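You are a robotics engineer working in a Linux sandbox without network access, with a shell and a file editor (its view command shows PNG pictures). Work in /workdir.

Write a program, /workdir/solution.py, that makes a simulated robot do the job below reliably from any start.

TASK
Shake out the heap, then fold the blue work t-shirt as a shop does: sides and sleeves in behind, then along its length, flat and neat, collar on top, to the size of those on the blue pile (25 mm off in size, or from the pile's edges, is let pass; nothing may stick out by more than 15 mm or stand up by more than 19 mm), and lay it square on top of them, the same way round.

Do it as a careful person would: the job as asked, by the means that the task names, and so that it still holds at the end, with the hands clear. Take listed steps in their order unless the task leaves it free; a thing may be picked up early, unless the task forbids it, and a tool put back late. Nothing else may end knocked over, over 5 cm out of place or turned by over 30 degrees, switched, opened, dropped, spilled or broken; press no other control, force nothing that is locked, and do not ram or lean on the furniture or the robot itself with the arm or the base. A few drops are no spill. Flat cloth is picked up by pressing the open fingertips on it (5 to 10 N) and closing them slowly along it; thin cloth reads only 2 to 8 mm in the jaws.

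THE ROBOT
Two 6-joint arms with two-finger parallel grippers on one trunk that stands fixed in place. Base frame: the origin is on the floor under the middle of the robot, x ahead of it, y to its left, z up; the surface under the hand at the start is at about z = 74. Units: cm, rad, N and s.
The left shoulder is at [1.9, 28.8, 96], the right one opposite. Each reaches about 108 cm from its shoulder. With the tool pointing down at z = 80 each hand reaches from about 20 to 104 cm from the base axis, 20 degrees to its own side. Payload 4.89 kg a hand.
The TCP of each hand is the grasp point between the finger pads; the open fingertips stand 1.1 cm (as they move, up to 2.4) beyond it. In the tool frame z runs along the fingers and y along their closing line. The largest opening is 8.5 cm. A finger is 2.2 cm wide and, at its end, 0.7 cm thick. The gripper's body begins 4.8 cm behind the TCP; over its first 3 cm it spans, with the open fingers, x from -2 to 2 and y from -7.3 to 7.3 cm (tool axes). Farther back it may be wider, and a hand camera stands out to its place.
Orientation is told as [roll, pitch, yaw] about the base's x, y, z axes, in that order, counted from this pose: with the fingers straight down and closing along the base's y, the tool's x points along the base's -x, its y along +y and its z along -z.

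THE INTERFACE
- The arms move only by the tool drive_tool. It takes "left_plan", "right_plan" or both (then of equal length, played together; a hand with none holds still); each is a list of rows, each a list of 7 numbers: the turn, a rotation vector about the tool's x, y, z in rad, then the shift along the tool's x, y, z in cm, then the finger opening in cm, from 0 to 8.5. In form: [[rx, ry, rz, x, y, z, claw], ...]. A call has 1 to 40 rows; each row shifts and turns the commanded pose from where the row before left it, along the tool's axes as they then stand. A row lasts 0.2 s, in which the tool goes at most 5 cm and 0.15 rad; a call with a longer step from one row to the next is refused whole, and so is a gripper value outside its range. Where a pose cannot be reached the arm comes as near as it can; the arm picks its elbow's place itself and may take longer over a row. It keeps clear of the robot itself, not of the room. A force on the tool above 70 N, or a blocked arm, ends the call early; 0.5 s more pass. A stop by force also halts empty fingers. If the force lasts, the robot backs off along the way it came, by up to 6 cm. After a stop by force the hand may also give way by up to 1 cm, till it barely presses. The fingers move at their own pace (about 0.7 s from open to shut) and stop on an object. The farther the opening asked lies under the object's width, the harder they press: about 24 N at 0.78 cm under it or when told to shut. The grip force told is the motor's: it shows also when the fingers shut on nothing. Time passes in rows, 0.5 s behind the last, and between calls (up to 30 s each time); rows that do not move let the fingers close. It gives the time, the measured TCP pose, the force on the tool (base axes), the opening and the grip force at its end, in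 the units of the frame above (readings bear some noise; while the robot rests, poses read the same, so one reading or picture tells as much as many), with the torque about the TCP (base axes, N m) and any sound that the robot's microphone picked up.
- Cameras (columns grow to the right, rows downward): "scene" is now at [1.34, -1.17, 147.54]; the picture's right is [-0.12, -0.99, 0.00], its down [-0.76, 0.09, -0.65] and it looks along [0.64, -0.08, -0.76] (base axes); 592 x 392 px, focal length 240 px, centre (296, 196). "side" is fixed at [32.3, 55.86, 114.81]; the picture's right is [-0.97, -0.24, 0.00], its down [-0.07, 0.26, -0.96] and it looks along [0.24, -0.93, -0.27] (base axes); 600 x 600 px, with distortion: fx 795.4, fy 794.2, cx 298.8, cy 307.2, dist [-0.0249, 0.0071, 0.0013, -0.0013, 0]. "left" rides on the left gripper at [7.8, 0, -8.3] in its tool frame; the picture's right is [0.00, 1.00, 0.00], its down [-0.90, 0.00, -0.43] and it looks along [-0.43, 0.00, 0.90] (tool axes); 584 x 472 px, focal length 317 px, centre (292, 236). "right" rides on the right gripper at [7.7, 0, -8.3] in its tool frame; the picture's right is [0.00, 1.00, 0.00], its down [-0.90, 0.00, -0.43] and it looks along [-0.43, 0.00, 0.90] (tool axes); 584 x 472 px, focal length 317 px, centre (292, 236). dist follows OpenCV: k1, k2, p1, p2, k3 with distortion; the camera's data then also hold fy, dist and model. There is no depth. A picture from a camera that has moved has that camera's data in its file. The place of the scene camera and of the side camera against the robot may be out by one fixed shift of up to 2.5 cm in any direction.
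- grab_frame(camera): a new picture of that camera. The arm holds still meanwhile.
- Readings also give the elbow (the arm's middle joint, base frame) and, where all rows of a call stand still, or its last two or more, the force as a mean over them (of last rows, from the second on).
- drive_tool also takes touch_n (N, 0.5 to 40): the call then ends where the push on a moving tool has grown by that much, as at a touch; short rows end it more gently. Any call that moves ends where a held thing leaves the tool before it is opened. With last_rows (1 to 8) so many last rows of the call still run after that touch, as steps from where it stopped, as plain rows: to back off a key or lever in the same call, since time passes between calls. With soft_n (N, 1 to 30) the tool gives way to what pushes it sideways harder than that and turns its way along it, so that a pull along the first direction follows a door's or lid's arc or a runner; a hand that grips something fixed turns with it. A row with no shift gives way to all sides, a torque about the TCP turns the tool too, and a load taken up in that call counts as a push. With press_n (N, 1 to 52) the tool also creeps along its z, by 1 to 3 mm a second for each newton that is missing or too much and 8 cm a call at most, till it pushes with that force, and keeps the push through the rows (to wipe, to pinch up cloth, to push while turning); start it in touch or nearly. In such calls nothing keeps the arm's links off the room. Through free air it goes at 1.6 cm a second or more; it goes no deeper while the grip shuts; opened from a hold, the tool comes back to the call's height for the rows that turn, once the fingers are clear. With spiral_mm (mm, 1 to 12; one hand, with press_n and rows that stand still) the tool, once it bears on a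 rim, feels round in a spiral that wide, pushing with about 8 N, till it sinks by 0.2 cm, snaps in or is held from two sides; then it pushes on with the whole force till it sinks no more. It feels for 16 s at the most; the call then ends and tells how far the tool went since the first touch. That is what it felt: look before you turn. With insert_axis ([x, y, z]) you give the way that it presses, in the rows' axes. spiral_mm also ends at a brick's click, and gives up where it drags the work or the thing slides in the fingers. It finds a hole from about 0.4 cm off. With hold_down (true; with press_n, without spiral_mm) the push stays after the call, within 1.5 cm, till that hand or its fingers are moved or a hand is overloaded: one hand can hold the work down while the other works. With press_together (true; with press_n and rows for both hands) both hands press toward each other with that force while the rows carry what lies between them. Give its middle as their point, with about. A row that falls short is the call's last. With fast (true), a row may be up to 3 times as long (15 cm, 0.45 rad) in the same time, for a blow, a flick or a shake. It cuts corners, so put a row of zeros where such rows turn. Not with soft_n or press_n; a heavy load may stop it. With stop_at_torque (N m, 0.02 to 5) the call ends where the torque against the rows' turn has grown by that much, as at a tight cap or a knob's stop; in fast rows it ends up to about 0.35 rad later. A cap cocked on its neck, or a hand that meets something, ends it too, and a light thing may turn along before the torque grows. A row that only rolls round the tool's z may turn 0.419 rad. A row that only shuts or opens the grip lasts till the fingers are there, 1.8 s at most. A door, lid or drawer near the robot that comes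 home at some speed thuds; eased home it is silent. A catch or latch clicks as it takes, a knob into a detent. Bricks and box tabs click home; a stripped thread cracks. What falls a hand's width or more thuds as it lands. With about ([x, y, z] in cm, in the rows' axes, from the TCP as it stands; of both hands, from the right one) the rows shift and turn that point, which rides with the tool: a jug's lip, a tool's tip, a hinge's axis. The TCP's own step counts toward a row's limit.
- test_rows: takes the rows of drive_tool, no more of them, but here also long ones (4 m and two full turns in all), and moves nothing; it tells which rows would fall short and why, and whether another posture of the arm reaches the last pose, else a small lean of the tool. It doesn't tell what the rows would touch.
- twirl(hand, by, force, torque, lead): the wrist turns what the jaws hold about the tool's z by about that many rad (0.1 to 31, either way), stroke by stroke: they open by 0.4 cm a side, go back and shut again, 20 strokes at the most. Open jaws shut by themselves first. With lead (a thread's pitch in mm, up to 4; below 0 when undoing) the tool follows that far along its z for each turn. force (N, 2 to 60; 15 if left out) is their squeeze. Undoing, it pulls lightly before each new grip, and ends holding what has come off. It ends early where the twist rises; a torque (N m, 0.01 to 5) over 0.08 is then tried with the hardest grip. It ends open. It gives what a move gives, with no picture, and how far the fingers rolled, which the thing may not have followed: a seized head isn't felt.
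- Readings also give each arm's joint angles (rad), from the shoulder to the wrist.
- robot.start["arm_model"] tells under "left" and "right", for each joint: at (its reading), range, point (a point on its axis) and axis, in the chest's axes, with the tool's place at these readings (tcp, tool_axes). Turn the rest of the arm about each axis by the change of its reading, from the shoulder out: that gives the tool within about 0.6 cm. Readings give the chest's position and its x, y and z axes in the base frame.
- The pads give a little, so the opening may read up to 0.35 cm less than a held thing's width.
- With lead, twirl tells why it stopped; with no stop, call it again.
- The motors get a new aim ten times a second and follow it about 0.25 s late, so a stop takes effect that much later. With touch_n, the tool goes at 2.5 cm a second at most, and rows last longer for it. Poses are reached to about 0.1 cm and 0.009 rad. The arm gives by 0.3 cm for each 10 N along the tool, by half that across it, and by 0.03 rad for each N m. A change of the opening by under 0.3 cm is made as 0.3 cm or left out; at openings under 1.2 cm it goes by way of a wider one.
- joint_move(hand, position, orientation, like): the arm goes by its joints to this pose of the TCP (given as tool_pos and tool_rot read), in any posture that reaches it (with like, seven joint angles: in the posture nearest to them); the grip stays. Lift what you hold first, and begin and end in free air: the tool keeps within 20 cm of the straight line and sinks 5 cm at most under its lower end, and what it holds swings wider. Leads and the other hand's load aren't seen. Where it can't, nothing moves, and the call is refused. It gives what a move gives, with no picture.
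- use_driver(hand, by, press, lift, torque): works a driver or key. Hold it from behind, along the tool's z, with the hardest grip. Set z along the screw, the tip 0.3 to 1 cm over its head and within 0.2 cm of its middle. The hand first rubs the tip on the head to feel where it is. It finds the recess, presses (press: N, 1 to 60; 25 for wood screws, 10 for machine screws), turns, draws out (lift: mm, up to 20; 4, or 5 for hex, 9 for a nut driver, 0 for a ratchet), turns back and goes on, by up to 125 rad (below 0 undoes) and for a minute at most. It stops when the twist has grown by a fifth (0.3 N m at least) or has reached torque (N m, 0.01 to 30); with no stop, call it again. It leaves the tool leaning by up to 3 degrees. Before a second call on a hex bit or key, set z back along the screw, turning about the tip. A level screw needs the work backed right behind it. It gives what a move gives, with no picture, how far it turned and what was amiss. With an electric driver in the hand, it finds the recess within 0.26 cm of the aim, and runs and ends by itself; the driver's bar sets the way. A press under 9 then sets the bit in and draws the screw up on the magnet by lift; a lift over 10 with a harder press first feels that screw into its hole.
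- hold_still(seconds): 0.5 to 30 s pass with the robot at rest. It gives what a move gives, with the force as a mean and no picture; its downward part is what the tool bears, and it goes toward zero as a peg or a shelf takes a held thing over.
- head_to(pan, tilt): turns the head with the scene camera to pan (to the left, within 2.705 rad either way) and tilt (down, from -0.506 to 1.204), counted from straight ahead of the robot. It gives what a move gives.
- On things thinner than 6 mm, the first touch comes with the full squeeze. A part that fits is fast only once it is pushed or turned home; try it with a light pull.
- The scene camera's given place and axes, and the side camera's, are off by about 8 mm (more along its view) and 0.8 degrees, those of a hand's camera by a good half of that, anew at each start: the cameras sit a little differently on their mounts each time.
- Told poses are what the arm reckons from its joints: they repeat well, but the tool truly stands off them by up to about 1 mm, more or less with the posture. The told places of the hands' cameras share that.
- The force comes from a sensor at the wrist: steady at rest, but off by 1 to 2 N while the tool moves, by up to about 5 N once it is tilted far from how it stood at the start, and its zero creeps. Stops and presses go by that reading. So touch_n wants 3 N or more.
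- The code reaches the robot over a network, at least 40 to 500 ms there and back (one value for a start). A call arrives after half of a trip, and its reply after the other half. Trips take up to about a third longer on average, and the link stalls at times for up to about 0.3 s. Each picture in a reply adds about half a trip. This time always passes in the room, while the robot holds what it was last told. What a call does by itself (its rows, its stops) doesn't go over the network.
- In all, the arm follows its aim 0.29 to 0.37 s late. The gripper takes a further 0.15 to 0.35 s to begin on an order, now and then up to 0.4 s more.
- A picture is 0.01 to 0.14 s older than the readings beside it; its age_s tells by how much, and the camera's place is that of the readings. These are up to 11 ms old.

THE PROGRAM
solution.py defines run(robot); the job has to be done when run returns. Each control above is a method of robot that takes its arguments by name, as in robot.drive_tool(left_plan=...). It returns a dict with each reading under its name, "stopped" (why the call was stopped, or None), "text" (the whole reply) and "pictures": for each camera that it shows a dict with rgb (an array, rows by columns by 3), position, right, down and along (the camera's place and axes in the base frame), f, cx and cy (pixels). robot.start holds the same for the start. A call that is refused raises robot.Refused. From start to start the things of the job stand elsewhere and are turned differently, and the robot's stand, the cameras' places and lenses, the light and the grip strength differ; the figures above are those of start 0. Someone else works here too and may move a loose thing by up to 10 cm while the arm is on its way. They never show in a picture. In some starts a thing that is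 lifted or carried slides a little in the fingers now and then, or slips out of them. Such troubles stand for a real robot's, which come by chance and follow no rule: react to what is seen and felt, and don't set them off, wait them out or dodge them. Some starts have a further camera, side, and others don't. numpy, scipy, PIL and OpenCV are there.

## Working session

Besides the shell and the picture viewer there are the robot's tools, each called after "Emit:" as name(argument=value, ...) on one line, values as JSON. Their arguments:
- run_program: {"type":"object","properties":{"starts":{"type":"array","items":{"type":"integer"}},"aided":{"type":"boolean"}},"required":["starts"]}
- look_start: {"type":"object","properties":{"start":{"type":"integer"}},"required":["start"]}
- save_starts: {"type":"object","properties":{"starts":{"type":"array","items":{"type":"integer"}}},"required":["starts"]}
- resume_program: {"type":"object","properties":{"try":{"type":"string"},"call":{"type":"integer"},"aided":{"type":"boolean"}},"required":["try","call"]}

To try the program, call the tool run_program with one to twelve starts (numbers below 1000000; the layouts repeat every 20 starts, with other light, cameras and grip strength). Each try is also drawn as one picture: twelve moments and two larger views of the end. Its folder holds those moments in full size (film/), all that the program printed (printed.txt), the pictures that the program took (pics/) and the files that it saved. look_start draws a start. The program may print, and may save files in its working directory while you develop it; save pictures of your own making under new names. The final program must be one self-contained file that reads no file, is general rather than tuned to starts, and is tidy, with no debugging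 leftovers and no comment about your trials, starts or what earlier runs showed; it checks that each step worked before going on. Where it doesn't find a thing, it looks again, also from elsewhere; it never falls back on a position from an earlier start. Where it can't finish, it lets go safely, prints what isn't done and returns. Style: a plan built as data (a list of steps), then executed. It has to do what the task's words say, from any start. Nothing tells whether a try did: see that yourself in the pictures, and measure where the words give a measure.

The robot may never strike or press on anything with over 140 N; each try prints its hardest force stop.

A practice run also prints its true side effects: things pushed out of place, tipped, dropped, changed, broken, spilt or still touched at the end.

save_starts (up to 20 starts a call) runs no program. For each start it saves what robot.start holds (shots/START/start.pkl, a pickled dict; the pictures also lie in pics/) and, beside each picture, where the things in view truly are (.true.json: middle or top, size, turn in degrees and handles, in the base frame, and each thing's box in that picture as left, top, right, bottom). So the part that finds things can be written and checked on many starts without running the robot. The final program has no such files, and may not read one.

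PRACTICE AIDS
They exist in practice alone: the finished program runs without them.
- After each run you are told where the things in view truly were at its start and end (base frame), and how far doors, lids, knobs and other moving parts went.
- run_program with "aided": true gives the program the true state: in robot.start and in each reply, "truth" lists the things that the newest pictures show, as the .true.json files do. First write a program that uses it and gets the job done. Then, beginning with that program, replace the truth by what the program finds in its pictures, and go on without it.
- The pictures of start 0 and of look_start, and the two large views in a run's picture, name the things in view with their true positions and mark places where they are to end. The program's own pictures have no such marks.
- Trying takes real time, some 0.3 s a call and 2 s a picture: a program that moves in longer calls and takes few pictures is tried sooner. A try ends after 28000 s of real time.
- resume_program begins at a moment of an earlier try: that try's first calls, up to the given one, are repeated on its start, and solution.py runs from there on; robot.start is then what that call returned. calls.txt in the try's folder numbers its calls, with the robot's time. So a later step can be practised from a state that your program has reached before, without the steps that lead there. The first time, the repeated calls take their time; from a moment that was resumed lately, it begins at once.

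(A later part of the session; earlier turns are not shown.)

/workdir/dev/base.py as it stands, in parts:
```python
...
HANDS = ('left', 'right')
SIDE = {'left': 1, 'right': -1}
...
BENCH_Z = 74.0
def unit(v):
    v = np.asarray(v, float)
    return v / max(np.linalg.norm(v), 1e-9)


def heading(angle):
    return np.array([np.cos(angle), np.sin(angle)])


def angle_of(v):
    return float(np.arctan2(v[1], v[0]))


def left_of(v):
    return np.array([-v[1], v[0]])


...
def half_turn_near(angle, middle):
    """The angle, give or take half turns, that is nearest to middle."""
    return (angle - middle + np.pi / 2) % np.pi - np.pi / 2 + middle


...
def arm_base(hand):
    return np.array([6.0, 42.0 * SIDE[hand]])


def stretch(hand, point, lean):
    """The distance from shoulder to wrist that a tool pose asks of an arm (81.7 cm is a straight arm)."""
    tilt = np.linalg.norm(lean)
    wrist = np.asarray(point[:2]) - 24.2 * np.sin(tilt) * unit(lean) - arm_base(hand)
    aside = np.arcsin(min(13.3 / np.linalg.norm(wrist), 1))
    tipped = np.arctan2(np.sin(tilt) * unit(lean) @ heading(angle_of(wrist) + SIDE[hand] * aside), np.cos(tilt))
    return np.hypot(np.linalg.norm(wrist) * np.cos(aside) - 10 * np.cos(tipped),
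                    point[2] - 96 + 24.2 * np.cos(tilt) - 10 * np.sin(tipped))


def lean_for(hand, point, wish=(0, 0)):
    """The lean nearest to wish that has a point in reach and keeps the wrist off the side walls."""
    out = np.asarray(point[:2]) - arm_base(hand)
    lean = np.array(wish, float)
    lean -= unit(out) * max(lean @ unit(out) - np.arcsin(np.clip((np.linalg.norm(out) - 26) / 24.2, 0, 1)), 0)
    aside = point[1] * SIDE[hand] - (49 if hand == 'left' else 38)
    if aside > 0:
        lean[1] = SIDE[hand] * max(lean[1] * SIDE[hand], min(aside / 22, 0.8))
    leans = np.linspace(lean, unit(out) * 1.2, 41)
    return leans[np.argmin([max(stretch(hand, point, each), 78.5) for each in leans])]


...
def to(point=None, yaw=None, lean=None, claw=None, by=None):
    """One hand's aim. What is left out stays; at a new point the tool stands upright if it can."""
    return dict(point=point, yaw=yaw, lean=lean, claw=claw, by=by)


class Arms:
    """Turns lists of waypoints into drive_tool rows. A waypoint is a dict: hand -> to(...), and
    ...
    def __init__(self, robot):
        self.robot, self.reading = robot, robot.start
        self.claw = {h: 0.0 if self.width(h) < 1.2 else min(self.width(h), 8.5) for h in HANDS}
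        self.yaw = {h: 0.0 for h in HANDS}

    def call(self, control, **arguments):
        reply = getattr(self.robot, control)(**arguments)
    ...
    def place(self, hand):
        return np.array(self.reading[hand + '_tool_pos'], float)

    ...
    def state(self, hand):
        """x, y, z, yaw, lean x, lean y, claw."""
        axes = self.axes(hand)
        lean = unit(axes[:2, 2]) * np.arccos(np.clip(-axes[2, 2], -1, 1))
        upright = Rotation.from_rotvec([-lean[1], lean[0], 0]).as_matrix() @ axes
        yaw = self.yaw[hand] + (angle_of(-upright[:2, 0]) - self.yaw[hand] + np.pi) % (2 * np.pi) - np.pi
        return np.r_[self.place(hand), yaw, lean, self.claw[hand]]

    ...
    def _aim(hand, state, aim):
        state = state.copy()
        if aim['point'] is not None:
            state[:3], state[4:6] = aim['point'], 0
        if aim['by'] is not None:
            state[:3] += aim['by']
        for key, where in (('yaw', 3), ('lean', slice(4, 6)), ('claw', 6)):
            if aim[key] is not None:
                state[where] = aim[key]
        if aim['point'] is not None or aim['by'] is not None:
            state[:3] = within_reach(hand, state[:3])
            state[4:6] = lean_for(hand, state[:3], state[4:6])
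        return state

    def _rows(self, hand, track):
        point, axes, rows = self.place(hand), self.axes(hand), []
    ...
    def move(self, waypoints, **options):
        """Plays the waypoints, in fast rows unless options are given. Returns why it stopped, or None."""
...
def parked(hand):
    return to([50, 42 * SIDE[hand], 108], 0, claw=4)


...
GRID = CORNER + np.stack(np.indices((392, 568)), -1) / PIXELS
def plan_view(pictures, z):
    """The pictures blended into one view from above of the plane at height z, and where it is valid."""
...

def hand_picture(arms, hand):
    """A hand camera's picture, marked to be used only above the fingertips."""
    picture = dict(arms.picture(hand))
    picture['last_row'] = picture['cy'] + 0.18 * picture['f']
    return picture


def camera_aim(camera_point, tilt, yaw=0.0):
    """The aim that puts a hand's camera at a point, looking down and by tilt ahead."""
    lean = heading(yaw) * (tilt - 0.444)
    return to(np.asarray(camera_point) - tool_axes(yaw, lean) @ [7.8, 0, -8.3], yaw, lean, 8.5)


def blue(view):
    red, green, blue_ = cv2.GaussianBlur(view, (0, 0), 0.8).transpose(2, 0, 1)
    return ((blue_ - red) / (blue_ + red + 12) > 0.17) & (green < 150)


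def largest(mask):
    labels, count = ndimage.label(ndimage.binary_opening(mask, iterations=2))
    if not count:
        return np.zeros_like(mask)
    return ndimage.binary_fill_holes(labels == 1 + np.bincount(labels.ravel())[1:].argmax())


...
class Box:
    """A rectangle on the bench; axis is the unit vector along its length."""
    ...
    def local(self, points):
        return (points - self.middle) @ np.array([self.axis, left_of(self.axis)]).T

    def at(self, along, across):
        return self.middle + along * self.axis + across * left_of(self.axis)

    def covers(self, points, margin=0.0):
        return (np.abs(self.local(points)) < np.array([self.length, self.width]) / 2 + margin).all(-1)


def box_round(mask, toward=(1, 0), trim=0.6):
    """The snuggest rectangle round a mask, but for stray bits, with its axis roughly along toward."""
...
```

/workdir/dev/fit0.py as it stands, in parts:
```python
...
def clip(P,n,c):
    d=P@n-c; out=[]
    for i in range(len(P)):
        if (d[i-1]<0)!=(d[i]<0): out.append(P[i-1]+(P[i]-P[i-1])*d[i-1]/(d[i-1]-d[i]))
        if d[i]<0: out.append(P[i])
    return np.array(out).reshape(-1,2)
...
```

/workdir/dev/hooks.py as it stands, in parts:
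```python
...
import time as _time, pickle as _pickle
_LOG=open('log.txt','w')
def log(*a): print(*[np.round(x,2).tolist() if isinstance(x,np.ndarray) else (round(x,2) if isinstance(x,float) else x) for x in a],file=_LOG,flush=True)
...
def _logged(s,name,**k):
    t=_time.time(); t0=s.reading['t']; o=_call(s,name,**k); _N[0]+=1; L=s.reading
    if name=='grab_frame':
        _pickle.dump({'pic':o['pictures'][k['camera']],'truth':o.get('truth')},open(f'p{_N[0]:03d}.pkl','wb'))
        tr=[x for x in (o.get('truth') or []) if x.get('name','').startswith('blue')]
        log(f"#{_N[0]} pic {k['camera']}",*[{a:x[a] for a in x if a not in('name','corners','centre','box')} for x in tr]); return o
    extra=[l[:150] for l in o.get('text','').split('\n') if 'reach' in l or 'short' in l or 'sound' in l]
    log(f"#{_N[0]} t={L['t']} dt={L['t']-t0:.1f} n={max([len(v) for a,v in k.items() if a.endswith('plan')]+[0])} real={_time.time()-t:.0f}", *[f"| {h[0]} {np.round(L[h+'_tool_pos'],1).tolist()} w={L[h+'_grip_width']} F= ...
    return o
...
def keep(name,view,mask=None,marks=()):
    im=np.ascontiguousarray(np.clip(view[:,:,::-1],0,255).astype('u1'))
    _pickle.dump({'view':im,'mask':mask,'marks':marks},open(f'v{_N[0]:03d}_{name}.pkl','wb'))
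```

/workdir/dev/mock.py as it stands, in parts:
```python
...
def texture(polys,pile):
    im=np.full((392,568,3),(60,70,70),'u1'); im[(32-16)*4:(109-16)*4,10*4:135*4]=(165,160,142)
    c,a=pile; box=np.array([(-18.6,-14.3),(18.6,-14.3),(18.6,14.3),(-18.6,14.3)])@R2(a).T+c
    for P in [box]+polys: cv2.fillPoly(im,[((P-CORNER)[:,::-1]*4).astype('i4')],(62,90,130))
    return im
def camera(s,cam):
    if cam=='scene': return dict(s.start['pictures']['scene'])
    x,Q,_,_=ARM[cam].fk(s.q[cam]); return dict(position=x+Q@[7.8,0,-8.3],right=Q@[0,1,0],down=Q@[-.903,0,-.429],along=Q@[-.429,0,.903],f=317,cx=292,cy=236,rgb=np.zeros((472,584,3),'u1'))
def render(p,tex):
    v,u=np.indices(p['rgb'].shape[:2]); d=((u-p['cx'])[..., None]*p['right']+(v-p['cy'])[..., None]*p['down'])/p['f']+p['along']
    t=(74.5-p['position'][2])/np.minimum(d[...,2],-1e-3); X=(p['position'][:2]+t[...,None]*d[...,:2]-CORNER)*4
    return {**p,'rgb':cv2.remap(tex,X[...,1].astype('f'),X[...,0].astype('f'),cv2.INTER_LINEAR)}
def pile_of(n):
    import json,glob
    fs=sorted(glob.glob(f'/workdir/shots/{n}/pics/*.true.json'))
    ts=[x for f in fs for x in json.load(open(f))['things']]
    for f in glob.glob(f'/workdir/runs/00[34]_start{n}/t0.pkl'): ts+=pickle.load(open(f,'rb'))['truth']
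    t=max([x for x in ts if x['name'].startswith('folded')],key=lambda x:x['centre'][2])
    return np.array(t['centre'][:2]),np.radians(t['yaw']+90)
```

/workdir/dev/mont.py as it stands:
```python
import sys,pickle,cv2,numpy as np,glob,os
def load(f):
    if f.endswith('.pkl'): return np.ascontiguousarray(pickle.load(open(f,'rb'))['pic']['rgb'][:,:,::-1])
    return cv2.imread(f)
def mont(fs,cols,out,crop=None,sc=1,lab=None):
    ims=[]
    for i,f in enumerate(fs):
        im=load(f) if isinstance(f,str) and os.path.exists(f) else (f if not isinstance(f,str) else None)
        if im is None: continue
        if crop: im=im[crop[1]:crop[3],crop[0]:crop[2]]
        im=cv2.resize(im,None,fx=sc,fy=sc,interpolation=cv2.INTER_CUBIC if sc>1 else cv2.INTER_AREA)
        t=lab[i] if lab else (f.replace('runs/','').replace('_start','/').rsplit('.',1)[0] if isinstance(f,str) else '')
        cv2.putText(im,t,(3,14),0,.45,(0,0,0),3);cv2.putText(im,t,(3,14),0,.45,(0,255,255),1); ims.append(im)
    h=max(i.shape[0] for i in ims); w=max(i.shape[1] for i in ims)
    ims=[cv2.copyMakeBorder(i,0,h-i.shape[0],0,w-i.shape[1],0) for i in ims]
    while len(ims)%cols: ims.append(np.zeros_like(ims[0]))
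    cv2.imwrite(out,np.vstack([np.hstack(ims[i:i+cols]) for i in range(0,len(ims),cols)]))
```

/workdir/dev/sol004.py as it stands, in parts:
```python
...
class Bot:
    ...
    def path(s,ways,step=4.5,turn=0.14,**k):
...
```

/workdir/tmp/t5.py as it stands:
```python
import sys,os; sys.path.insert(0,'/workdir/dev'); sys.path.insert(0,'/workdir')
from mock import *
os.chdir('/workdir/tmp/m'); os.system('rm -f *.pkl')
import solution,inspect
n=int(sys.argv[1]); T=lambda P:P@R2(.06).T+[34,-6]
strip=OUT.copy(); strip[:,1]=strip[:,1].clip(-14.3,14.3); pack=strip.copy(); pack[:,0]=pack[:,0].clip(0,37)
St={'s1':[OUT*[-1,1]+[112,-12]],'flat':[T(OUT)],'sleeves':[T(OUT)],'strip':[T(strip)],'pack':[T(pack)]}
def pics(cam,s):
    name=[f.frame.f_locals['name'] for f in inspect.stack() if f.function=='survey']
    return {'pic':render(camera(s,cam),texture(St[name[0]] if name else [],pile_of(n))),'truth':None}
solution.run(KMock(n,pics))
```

View /workdir/tmp/a.png

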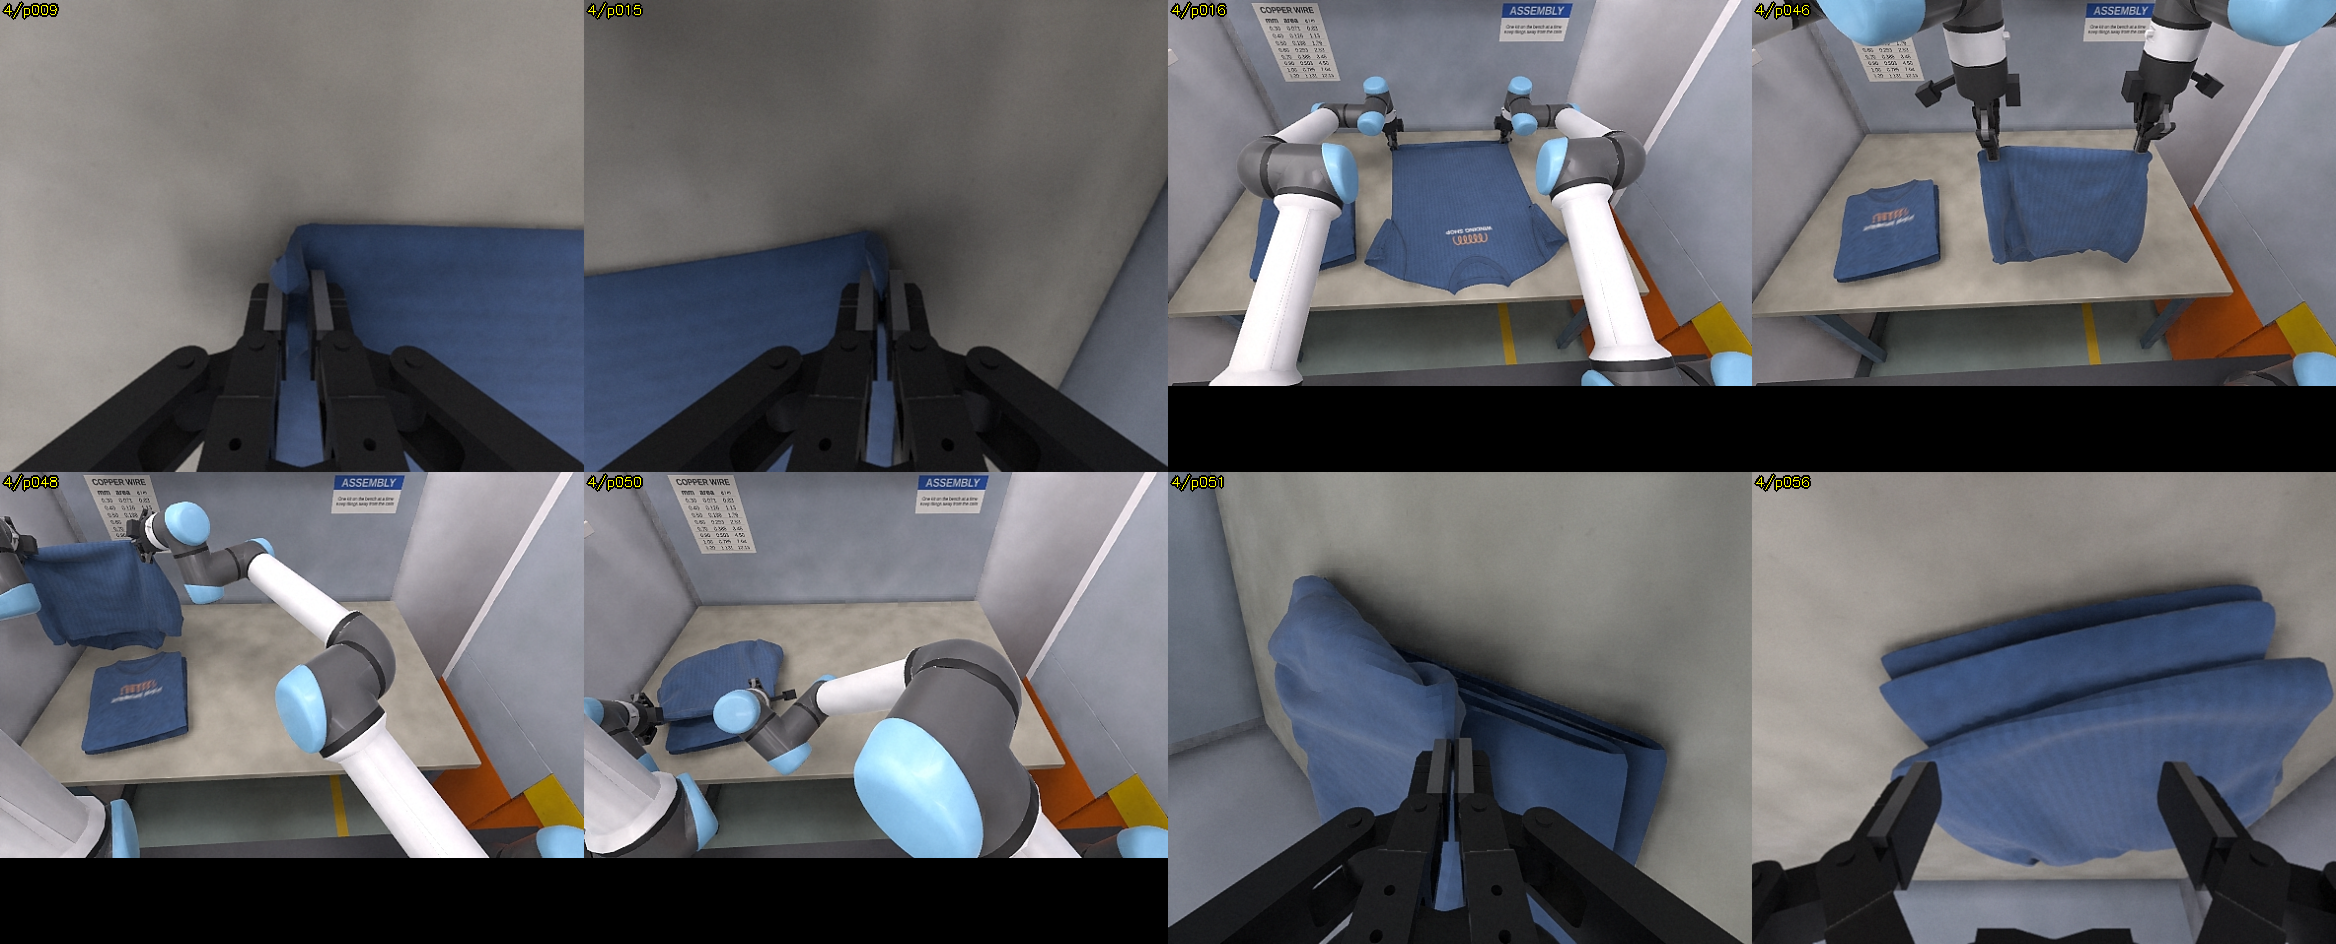

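View /workdir/runs/007_start4/film.png

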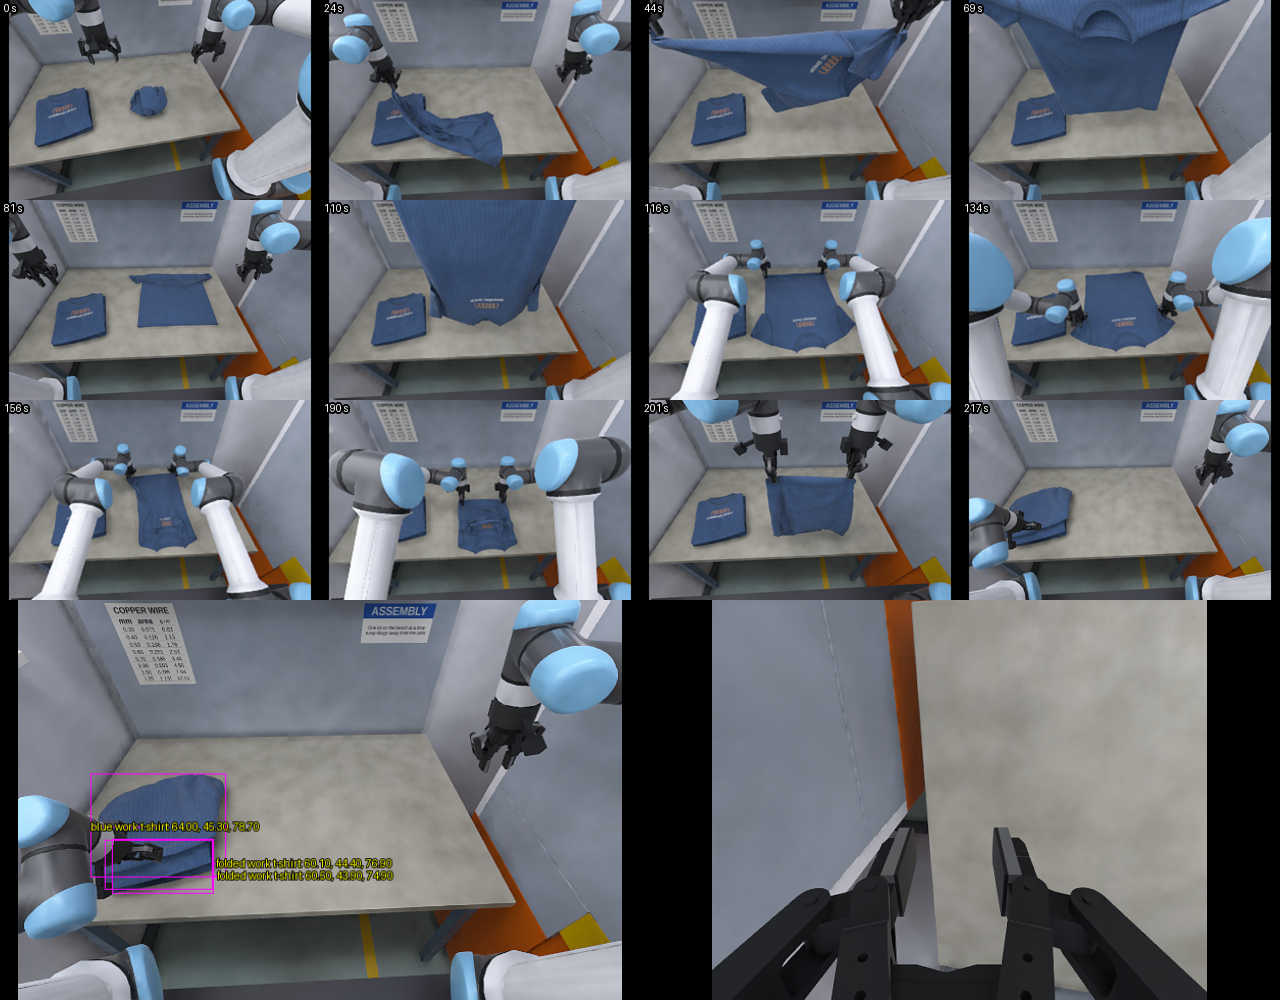

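```bash
cd /workdir; python3 -c "
import sys; sys.path.insert(0,'dev')
from mont import *
mont(['runs/007_start4/p013.pkl']+[f'runs/004_start{s}/s2h{k}.pkl' for s,k in [(4,0),(4,1),(6,0),(6,1),(3,0)]],3,'tmp/a.png',crop=(130,60,530,330),sc=1.3)
import glob
for s in [0,3,4,5,6]:
  for n in ['s1','s2h0','s2h1','s2']:
    t=[x for x in pickle.load(open(f'runs/004_start{s}/{n}.pkl','rb'))['truth'] if x['name'].startswith('blue')][0]; print(s,n,t['own_corners'][2:],t['neck'])
"; ls runs/007_start4/film; python3 - <<'E'
import pickle,numpy as np,cv2
for n in range(0,20,2):
    d=pickle.load(open(f'/workdir/shots/{n}/start.pkl','rb')); o=[]
    for h in ('left','right'):
        p=d['pictures'][h]; g=p['rgb'].astype('f').max(2); m=g<95; m[:250]=0
        k,l,st,_=cv2.connectedComponentsWithStats(m.astype('u1')); L=l==l[465,60]; R=l==l[465,524]
        try:
            a=np.argwhere(L&(np.indices(m.shape)[1]<292)); b=np.argwhere(R&(np.indices(m.shape)[1]>292))
            ta=a[a[:,0]<a[:,0].min()+3].mean(0); tb=b[b[:,0]<b[:,0].min()+3].mean(0); o.append((round(p['f']),ta.round().tolist(),tb.round().tolist()))
        except Exception: pass
    print(n,o)
E
```

```text
0 s1 [[101.1, 19.4, 75.0], [95.9, -45.3, 76.1]] [95.4, -12.8, 74.2]
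0 s2h0 [[46.8, 25.8, 95.9], [46.5, -20.9, 98.9]] [48.6, 2.6, 86.6]
0 s2h1 [[19.7, 14.5, 96.2], [21.2, -32.1, 99.1]] [21.9, -9.4, 86.1]
0 s2 [[48.9, 16.4, 76.6], [52.2, -34.6, 75.3]] [37.1, -9.0, 74.2]
3 s1 [[99.1, 13.6, 76.3], [96.4, -40.2, 76.5]] [78.6, -11.6, 74.6]
3 s2h0 [[46.1, 25.8, 95.7], [47.0, -20.3, 94.5]] [48.8, 3.5, 86.0]
3 s2h1 [[20.6, 16.8, 96.2], [22.0, -32.1, 94.3]] [23.2, -8.2, 85.6]
3 s2 [[48.9, 14.1, 76.3], [47.2, -34.7, 75.8]] [36.9, -8.5, 74.2]
4 s1 [[96.9, 18.1, 76.0], [95.3, -46.6, 75.7]] [86.4, -16.3, 74.6]
4 s2h0 [[49.2, 30.2, 99.2], [46.7, -20.7, 96.1]] [49.8, 3.4, 87.7]
4 s2h1 [[29.1, 17.6, 97.9], [23.2, -34.1, 96.1]] [25.5, -9.2, 87.0]
4 s2 [[51.9, 24.2, 74.6], [48.2, -35.6, 75.5]] [39.0, -9.5, 74.2]
5 s1 [[99.3, 16.0, 76.2], [101.2, -36.1, 74.1]] [101.3, -0.1, 74.2]
5 s2h0 [[45.5, 23.9, 95.0], [45.8, -20.2, 95.7]] [50.0, 1.3, 85.8]
5 s2h1 [[23.3, 14.6, 94.9], [23.0, -33.4, 95.4]] [26.7, -10.6, 85.2]
5 s2 [[47.7, 13.2, 76.4], [47.6, -35.0, 76.1]] [36.3, -11.4, 74.2]
6 s1 [[94.6, 15.9, 75.9], [93.6, -42.9, 78.0]] [90.8, -21.1, 74.6]
6 s2h0 [[47.5, 24.7, 93.7], [45.9, -22.1, 94.8]] [49.7, -1.3, 85.3]
6 s2h1 [[22.9, 17.1, 94.1], [21.3, -35.5, 95.1]] [24.8, -13.6, 84.9]
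6 s2 [[46.6, 15.4, 75.8], [48.2, -38.4, 75.7]] [36.6, -13.6, 74.2]
00_0s.png
01_24s.png
02_44s.png
03_69s.png
04_81s.png
05_110s.png
06_116s.png
07_134s.png
08_156s.png
09_190s.png
10_201s.png
11_217s.png
0 [(317, [268.0, 151.0], [280.0, 423.0]), (317, [251.0, 135.0], [301.0, 413.0])]
2 [(317, [284.0, 161.0], [283.0, 406.0]), (317, [251.0, 95.0], [293.0, 410.0])]
4 [(317, [291.0, 178.0], [290.0, 424.0]), (317, [1.0, 146.0], [285.0, 402.0])]
6 [(317, [282.0, 184.0], [1.0, 438.0]), (317, [251.0, 101.0], [293.0, 412.0])]
8 [(317, [297.0, 166.0], [296.0, 416.0]), (317, [251.0, 73.0], [288.0, 419.0])]
10 [(317, [297.0, 154.0], [251.0, 465.0]), (317, [251.0, 101.0], [289.0, 436.0])]
12 [(317, [283.0, 191.0], [251.0, 437.0]), (317, [251.0, 111.0], [302.0, 416.0])]
14 [(317, [297.0, 173.0], [297.0, 426.0]), (317, [251.0, 158.0], [298.0, 433.0])]
16 [(317, [295.0, 148.0], [251.0, 456.0]), (317, [251.0, 58.0], [284.0, 430.0])]
18 [(317, [293.0, 170.0], [251.0, 501.0]), (317, [251.0, 87.0], [293.0, 416.0])]
```

View /workdir/tmp/a.png

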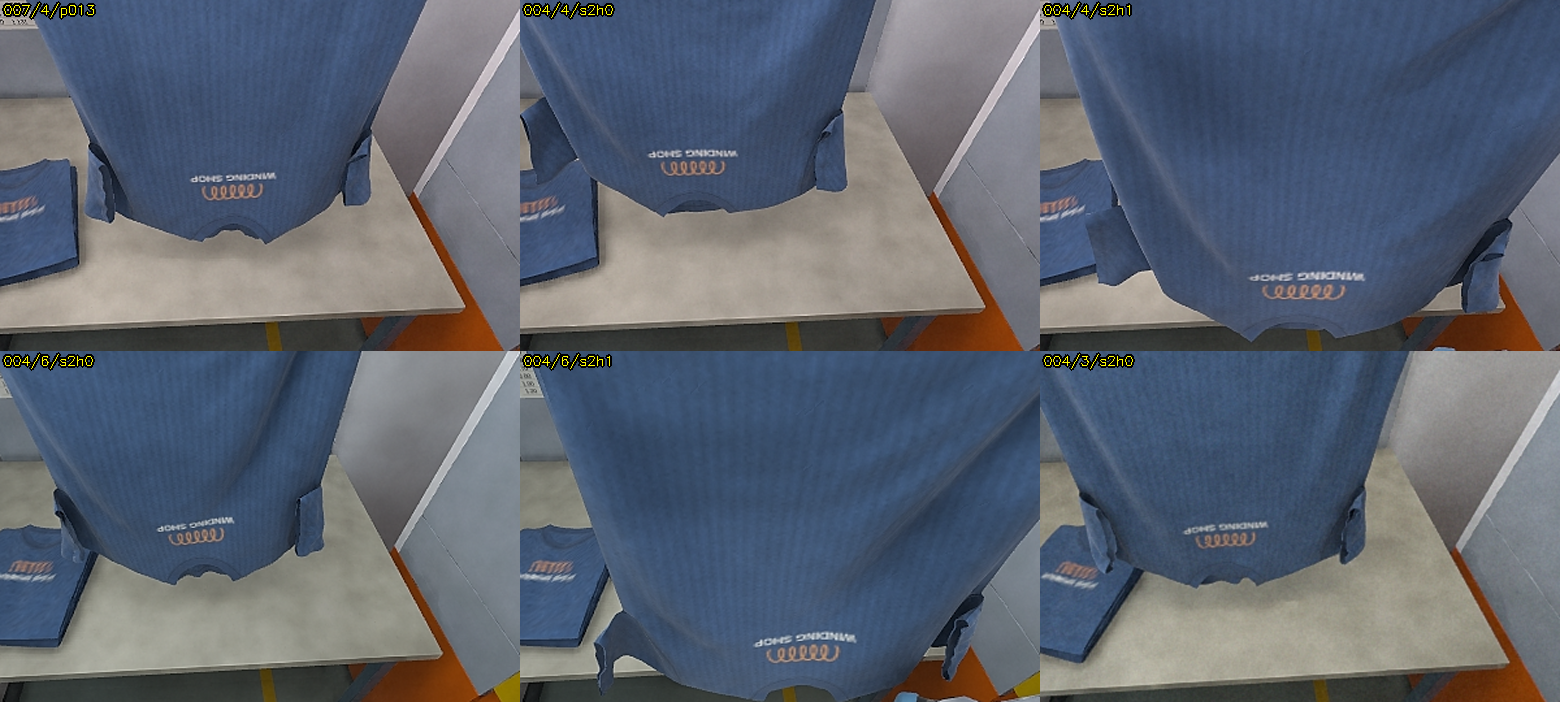

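```bash
cd /workdir; python3 - <<'E'
s=open('dev/base.py').read()
a=s.index('def stretch('); b=s.index('def lean_for(')
s=s[:a]+'''def arm_plane(hand, point, lean):
    """The direction of the upright plane that an arm bends in, and how far out in it the wrist is."""
    wrist = np.asarray(point[:2]) - 24.2 * np.sin(np.linalg.norm(lean)) * unit(lean) - arm_base(hand)
    aside = np.arcsin(min(13.3 / np.linalg.norm(wrist), 1))
    return angle_of(wrist) + SIDE[hand] * aside, np.linalg.norm(wrist) * np.cos(aside)


def stretch(hand, point, lean):
    """The distance from shoulder to wrist that a tool pose asks of an arm (81.7 cm is a straight arm)."""
    tilt = np.linalg.norm(lean)
    direction, radius = arm_plane(hand, point, lean)
    tipped = np.arctan2(np.sin(tilt) * unit(lean) @ heading(direction), np.cos(tilt))
    return np.hypot(radius - 10 * np.cos(tipped), point[2] - 96 + 24.2 * np.cos(tilt) - 10 * np.sin(tipped))


'''+s[b:]
s=s.replace('''            state[4:6] = lean_for(hand, state[:3], state[4:6])
''','''            state[4:6] = lean_for(hand, state[:3], state[4:6])
            middle = arm_plane(hand, state[:3], state[4:6])[0]
            state[3] = np.clip(state[3], middle - 2.95, middle + 2.95)
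''')
s=s.replace("np.arcsin(np.clip((np.linalg.norm(out) - 26) / 24.2, 0, 1))","np.arcsin(np.clip((np.linalg.norm(out) - 34) / 24.2, 0, 1))")
s=s.replace("return to([50, 42 * SIDE[hand], 108], 0, claw=4)","return to([40, 46 if hand == 'left' else -38, 116], 0, claw=4)")
a=s.index('def hand_picture'); b=s.index('def camera_aim')
s=s[:a]+'''def remounted(picture, error):
    """The picture with its camera shifted (cm) and turned (rad) along its own right, down and along axes."""
    axes = np.array([picture['right'], picture['down'], picture['along']]).T
    right, down, along = (axes @ Rotation.from_rotvec(error[3:6]).as_matrix()).T
    return {**picture, 'position': picture['position'] + axes @ error[:3], 'right': right, 'down': down, 'along': along}


def hand_picture(arms, hand):
    """A hand camera's picture, marked to be used only above the fingertips."""
    picture = remounted(arms.picture(hand), arms.mount_error[hand])
    picture['last_row'] = picture['cy'] + 0.12 * picture['f']
    return picture


'''+s[b:]
s=s.replace("        self.yaw = {h: 0.0 for h in HANDS}\n","        self.yaw = {h: 0.0 for h in HANDS}\n        self.mount_error = {h: np.zeros(6) for h in HANDS}\n")
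open('dev/base.py','w').write(s)
s=open('dev/hooks.py').read()
s=s.replace("*[{a:x[a] for a in x if a not in('name','corners','centre','box')} for x in tr])","*[str([x[a] for a in ('top_z','own_corners','neck','lies_open')]).replace(' ','') for x in tr if str(x['own_corners'])!=_N[1]]); _N[1]=str(tr[0]['own_corners']) if tr else _N[1]").replace("_N=[0]","_N=[0,'']")
s=s.replace("    return o\nArms","    _TXT.write(f'#{_N[0]} {name} '+o.get('text','')+'\\n'); _TXT.flush()\n    return o\nArms").replace("_LOG=open('log.txt','w')","_LOG=open('log.txt','w'); _TXT=open('texts.txt','w'); np.set_printoptions(legacy='1.25')")
open('dev/hooks.py','w').write(s)
E
cat > dev/expC.py <<'E'

def tip_height(opening,tilt): return (2.5-.75*(opening/7)**2)*np.cos(tilt)+1.1*np.sin(tilt)
def fingertips_at(h,point,yaw,z,opening):
    lean=lean_for(h,[*point,z+3]); tilt=np.linalg.norm(lean)
    if tilt>.01:
        radial=half_turn_near(angle_of(lean),yaw); yaw=radial+np.clip(yaw-radial,-.6,.6)
        lean=heading(yaw)*tilt**2/(heading(yaw)@lean); tilt=np.linalg.norm(lean)
    return np.r_[point-unit(lean)*(2.4*np.sin(tilt)-min(tilt*3,1)*.8*np.cos(tilt)),z+tip_height(opening,tilt)],yaw,lean
def pinch(arms,grips,z=BENCH_Z,opening=4.0,force=7):
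    over,near,down={},{},{}
    for h,(point,yaw) in grips.items():
        p,yaw,lean=fingertips_at(h,point,yaw,z+.3,opening)
        over[h],near[h],down[h]=(to(p+[0,0,k],yaw,lean,opening) for k in (11,2,0))
    arms.move([over,near,{**down,'rows':2}])
    go=lambda w,n:{**{h:to(by=[0,0,-.015*n],claw=w) for h in grips},'rows':n,'gently':True}
    arms.move([go(opening,1),go(1.3,4),go(0,1),go(0,3)],press_n=force)
def survey(arms,name,y,z=BENCH_Z+.3,pile=None):
    arms.move([dict(right=parked('right'),left=camera_aim([56,y,126],-.03))]); pics=[hand_picture(arms,'left')]
    arms.move([dict(left=camera_aim([58,y,126],.66))]); pics.append(hand_picture(arms,'left'))
    view,valid=plan_view(pics,z); m=blue(view)&valid&(GRID[...,0]<108)&(GRID[...,1]>-55)
    if pile is not None: m&=~pile.covers(GRID,1.5)
    m=largest(m); keep(name,view,m); return view,m
def pile_in(view,valid): return largest(blue(view)&valid&(GRID[...,1]>21)&(GRID[...,1]<70)&(GRID[...,0]>31))
def look_pile(arms,xy,z=77.7):
    arms.move([dict(left=camera_aim([xy[0]+5,xy[1],126],.25),right=parked('right'))]); view,valid=plan_view([hand_picture(arms,'left')],z)
    m=pile_in(view,valid); box=box_round(m); keep('pile',view,m); log('pile',box.middle,np.degrees(angle_of(box.axis)),box.length,box.width); return box
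def calibrate(arms,pile):
    pics,rays=[],[]
    for offset,tilt,yaw in (((0,0,46),.5,0),((0,0,46),.1,0),((0,-30,46),.15,0),((0,-6,24),.4,0),((0,-6,24),.1,-1.5),((-12,-20,44),-.25,-1.5),((6,-6,44),.2,-2.6),((0,-4,44),.3,-1.3)):
        arms.move([dict(left=camera_aim(np.r_[pile.middle,78]+offset,tilt,yaw))]); p=hand_picture(arms,'left'); p['last_row']=p['cy']+.2*p['f']
        view,valid=plan_view([p],77.9); inner=pile.covers(GRID,-4)
        warm=np.clip((view[...,0]-view[...,2])/(view.sum(2)+30)+.03,0,None)*inner*valid
        near=np.linalg.norm(GRID-(GRID*warm[...,None]).sum((0,1))/max(warm.sum(),1e-9),axis=2)<8
        if warm.sum()>5 and valid[near].all(): pics.append(p); rays.append(np.r_[(GRID*warm[...,None]).sum((0,1))/warm.sum(),77.9])
    def seen(p,X):
        d=X-p['position']; return np.array([d@p['right'],d@p['down']])/(d@p['along'])*p['f']
    def misfit(x): return np.r_[np.ravel([seen(remounted(p,x[:6]),x[6:])-seen(p,X) for p,X in zip(pics,rays)])/.5,x[:6]/[.5,.5,.8,.008,.008,.008],(x[8]-77.9)/.5]
    r=optimize.least_squares(misfit,np.r_[np.zeros(6),np.mean(rays,0)]); arms.mount_error['left']=r.x[:6]
    log('calib',np.array(rays)[:,:2],r.x[:3],np.degrees(r.x[3:6]),r.x[6:],r.fun[:-7]*.5)
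def both(middle,z,span,angle=0.,spin=np.pi/2,lean=None,claw=None,**k):
    return {**{h:to([*(np.asarray(middle)+SIDE[h]*span/2*left_of(heading(angle))),z],angle-SIDE[h]*spin,lean,claw) for h in HANDS},**k}
def corner(mask,d,e):
    """where the two edges with outward normals d and e meet, near the mask's farthest point along d+e"""
    P=GRID[mask]; tip=P[(P@(d+e)).argmax()]; P=P[np.linalg.norm(P-tip,axis=1)<6]
    return d*np.sort(P@d)[-8]+e*np.sort(P@e)[-8]
def rise(k=10): return {h:to(by=[0,0,k]) for h in HANDS}
def lay(arms,pile,W):
    view,m=survey(arms,'s1',-12,pile=pile)
    c={h:corner(m,np.array([-1.,0]),np.array([0,SIDE[h]*1.])) for h in HANDS}; e=unit(c['left']-c['right']); n=-left_of(e); log('hem',c['left'],c['right'])
    pinch(arms,{h:(c[h]+n*.7-SIDE[h]*e*1.4,angle_of(n)-SIDE[h]*np.pi) for h in HANDS})
    arms.picture('right'); top=150
    arms.move([rise(),both([46,-4],top,40)])
    arms.move([{h:to(by=[0,SIDE[h]*6,0]) for h in HANDS}|{'step':1}],touch_n=3.5)
    d=np.linalg.norm(arms.place('left')-arms.place('right'))-1.2; log('taut',d); arms.picture('scene')
    yc=GRID[pile.covers(GRID)&(np.abs(GRID[...,0]-53)<8)][:,1].min()-38; a=np.arctan2(-3-yc,47); at=lambda x:np.array([x,yc+(x-53)*np.tan(a)]); b=left_of(heading(a)); log('line',yc,a)
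    arms.move([both(at(27),top,d,a,step=8),{'rows':2},both(at(27),top-20,d,a),both(at(45),96,d,a,step=8),both(at(85),82,d,a,.4,step=8),both(at(100),77.6,d,a,0,step=5)])
    arms.picture('scene'); ways=[]
    for h in HANDS:
        P=lambda u,z:[*(at(100)+SIDE[h]*u*b),BENCH_Z+2.4+z]; ut=W-d/2+.8
        ways+=[{h:to(P(W/2+3,4)),'step':5},{h:to(P(W/2-2,4.5)),'step':5},{h:to(P(ut,1.2)),'step':4},{h:to(claw=3.5)},{h:to(by=[*(-SIDE[h]*b*2),.5]),'rows':2},{h:to(P(ut,9))},{h:to([*(at(88)+SIDE[h]*b*24),92])}]
    arms.move(ways)
def frame(m):
    P=GRID[m]; top=P[P[:,0]<P[:,0].min()+3]; end=P[P[:,0]>P[:,0].max()-7]; b=Box(top.mean(0),unit(end.mean(0)-top.mean(0)),1,1)
    for _ in range(3):
        L=b.local(P); top=np.sort(L[np.abs(L[:,1])<10,0])[4]; end=np.percentile(L[np.abs(L[:,1])<9,0],99.8)
        mid=lambda v:np.percentile(L[(np.abs(L[:,0]-v)<.5)&(np.abs(L[:,1])<22),1],[0,100]).mean()
        o=b.at(top,mid(top+2)); b=Box(o,unit(b.at(end-3,mid(end-3))-o),end-top,0)
    log('frame',o,np.degrees(angle_of(b.axis)),b.length,[(v,round(edge(b,m,v,1),1),round(edge(b,m,v,-1),1)) for v in range(6,int(b.length),6)])
    return b
def edge(f,m,v,s):
    L=f.local(GRID[m]); q=L[np.abs(L[:,0]-v)<1,1]*s; return np.sort(q)[-4]
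def brush(arms,f):
    def way(u,z,**k):
        out=dict(k)
        for h in HANDS:
            p,yaw,lean=fingertips_at(h,f.at(19,SIDE[h]*u),angle_of(f.axis)-SIDE[h]*np.pi/2,BENCH_Z+z,5); out[h]=to(p,yaw,lean,5)
        return out
    arms.move([way(17,10),way(17,2),way(18,.5),way(28,.45,step=3.5),way(35,.45,step=3.5),way(35,10)])
def flip(hand,f,v,u,W):
    s=SIDE[hand]; w=u-W/2; ut=W/2-w+2.3; b=left_of(f.axis)*s
    P=lambda u,z:[*f.at(v,s*u),BENCH_Z+2.4+z]
    return [{hand:to(P(W/2+.75*w,.3*w+.5)),'step':6},{hand:to(P(W/2,.6*w+.5)),'step':6},{hand:to(P(ut,2),lean=b*.5),'step':6},{hand:to(claw=2.5)},{hand:to(by=[*(-b*4),-.3]),'rows':2},{hand:to(by=[0,0,9])}]
def sides(arms,pile,W):
    view,m=survey(arms,'flat',-8,pile=pile); f=frame(m); brush(arms,f)
    view,m=survey(arms,'brushed',-8,pile=pile); f=frame(m)
    v=21; u={h:edge(f,m,v,SIDE[h])-1.4 for h in HANDS}; log('sleeves',u)
    pinch(arms,{h:(f.at(v,SIDE[h]*u[h]),angle_of(f.axis)) for h in HANDS},opening=3.5)
    arms.move(flip('left',f,v,u['left'],W)+[dict(left=to([*f.at(v,26),100]))]+flip('right',f,v,u['right'],W))
def length(arms,pile):
    view,m=survey(arms,'strip',-8,BENCH_Z+.8,pile=pile); f=frame(m); a=angle_of(f.axis); L=f.local(GRID[m])
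    u={h:edge(f,m,f.length-2.5,SIDE[h])-1.9 for h in HANDS}; v={h:np.sort(L[np.abs(L[:,1]-SIDE[h]*u[h])<1.5,0])[-8]-1.0 for h in HANDS}
    pinch(arms,{h:(f.at(v[h],SIDE[h]*u[h]),a) for h in HANDS},z=BENCH_Z+.2,opening=4.5)
    d=sum(u.values()); v0=f.length-1; v1=5
    way=lambda k,z,spin,**o:both(f.at(v0+(v1-v0)*k,0),BENCH_Z+2.4+z,d,a,spin*np.pi,step=6,**o)
    arms.move([way(.06,5,.12),way(.35,17,.45),way(.6,17,.65),way(.92,4.5,1),way(1,1.6,1)])
    arms.picture('scene')
    arms.move([{h:to(claw=4.5) for h in HANDS},{h:to(by=[*(SIDE[h]*left_of(f.axis)*2.5),.3]) for h in HANDS}|{'rows':2},rise()])
    return f
def transfer(arms,pile,f):
    view,m=survey(arms,'pack',-8,BENCH_Z+1.2,pile=pile); p=box_round(m,f.axis); log('pack',p.middle,np.degrees(angle_of(p.axis)),p.length,p.width)
    V=6; u={h:edge(f,m,V,SIDE[h])-2.3 for h in HANDS}; a0=angle_of(f.axis); n=np.percentile(f.local(GRID[m])[:,0],99.5); log('len',n,u)
    pinch(arms,{h:(f.at(V,SIDE[h]*u[h]),a0-SIDE[h]*np.pi) for h in HANDS},z=BENCH_Z+.6,opening=6,force=9)
    a=angle_of(pile.axis); d=sum(u.values()); H=n-V; Z=78+2.4; near=-n/2; end=n/2-V
    arms.move([both(f.at(V+2,0),BENCH_Z+8,d,a0,.85*np.pi,step=5),both(f.at(n-10,0),BENCH_Z+H,d,a0,step=6),both(f.at(n-10,0),Z+H+5,d,a0,step=6)])
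    arms.picture('scene')
    arms.move([both(pile.at(near,0),Z+H+4,d,a,step=6),{'rows':3},both(pile.at(near,0),Z+H-1,d,a,step=3),both(pile.at(near+10,0),Z+H-6,d,a,step=4),both(pile.at(end-6,0),Z+6,d,a,.3,step=4),both(pile.at(end,0),Z+1.2,d,a,0,step=3)])
    arms.picture('scene'); arms.picture('left')
    arms.move([{h:to(claw=4.5) for h in HANDS},{h:to(by=[*(SIDE[h]*left_of(pile.axis)*3),.5]) for h in HANDS}|{'rows':2},{h:to(by=[-3,-SIDE[h]*0,12]) for h in HANDS}])
def run(robot):
    arms=Arms(robot); pile=look_pile(arms,[58,43]); calibrate(arms,pile); pile=look_pile(arms,pile.middle)
    lay(arms,pile,28.6); sides(arms,pile,28.6); f=length(arms,pile); transfer(arms,pile,f); look_pile(arms,pile.middle,79)
    arms.move([dict(left=camera_aim([pile.middle[0],0,92],1.15,1.57))]); arms.picture('left')
E
python3 - <<'E'
s=open('/workdir/dev/mock.py').read()
s=s.replace("    return im\n","    cv2.circle(im,(int((c[1]+64)*4),int((c[0]+2-16)*4)),12,(220,140,90),-1)\n    return im\n")
s=s.replace("def render(p,tex):\n","def render(p,tex,z=74.5,err=None):\n    nominal=p\n    if err: p=err(p)\n").replace("t=(74.5-","t=(z-").replace("return {**p,'rgb'","return {**nominal,'rgb'")
open('/workdir/dev/mock.py','w').write(s)
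s=open('/workdir/tmp/t5.py').read()
s=s.replace("'flat':[T(OUT)],'sleeves':[T(OUT)]","'flat':[T(OUT2)],'brushed':[T(OUT2)]").replace("strip=OUT.copy()","OUT2=OUT.copy(); OUT2[6:8,1]*=.6; strip=OUT.copy()")
s=s.replace("pile_of(n))),'truth'","pile_of(n)),74.5 if name else 77.9,lambda p:solution.remounted(p,np.array([.4,-.3,.9,.008,-.006,.007]))),'truth'")
open('/workdir/tmp/t5.py','w').write(s)
E
cat dev/base.py dev/hooks.py dev/expC.py > solution.py; python3 tmp/t5.py 4; grep -v "^#" tmp/m/log.txt | cut -c1-420; tail -2 tmp/m/log.txt;  python3 tmp/t5.py 19
```

```text
pile [60.57, 44.22] 16.5 37.82 29.17
calib [[62.23, 43.94], [62.61, 44.1], [62.34, 44.79], [61.76, 44.07], [62.11, 43.78], [61.34, 44.26], [61.86, 43.93]] [0.36, -0.29, 0.86] [0.46, -0.29, 0.35] [61.99, 44.24, 77.95] [0.1, -0.05, -0.05, -0.15, -0.02, 0.07, 0.08, 0.06, -0.06, -0.12, -0.09, -0.04, 0.01, 0.13]
pile [60.6, 44.55] 15.0 36.09 28.84
hem [43.0, 11.75] [43.0, -36.0]
taut 50.78
line -12.0 0.19
frame [33.91, -6.25] 3.49 68.97 [(6, 20.6, 20.5), (12, 30.5, 30.8), (18, 30.4, 33.9), (24, 31.1, 31.0), (30, 23.5, 23.3), (36, 22.1, 21.9), (42, 20.7, 20.5), (48, 19.4, 19.1), (54, 17.8, 17.6), (60, 16.4, 16.2), (66, 15.1, 15.0)]
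frame [33.91, -6.25] 3.49 68.96 [(6, 20.6, 20.5), (12, 30.5, 30.8), (18, 30.4, 33.9), (24, 31.1, 31.0), (30, 23.5, 23.3), (36, 22.1, 21.9), (42, 20.7, 20.5), (48, 19.4, 19.1), (54, 17.8, 17.8), (60, 16.4, 16.2), (66, 15.1, 15.0)]
sleeves {'left': 29.58228110358029, 'right': 30.933086904553363}
frame [34.19, -6.14] 3.42 68.24 [(6, 13.8, 13.8), (12, 14.0, 14.1), (18, 14.1, 14.0), (24, 14.0, 14.1), (30, 14.1, 14.1), (36, 14.0, 14.0), (42, 14.1, 14.1), (48, 14.1, 14.0), (54, 14.0, 14.1), (60, 14.1, 14.0), (66, 14.0, 14.0)]
pack [52.87, -5.09] 3.42 35.8 28.22
len 36.43 {'left': 11.46891201433954, 'right': 11.471605917113273}
pile [60.79, 44.54] 15.0 35.03 27.96
#69 t=95.1 dt=1.9 n=6 real=0 | l [60.6,11.3,90.8] w=8.5 F=[0,0,0] | r [40.0,-38.0,116.0] w=4.0 F=[0,0,0] 
#70 pic left
call 63 {'arms': (14, array([1.1, 2. , 3. ]))}
```

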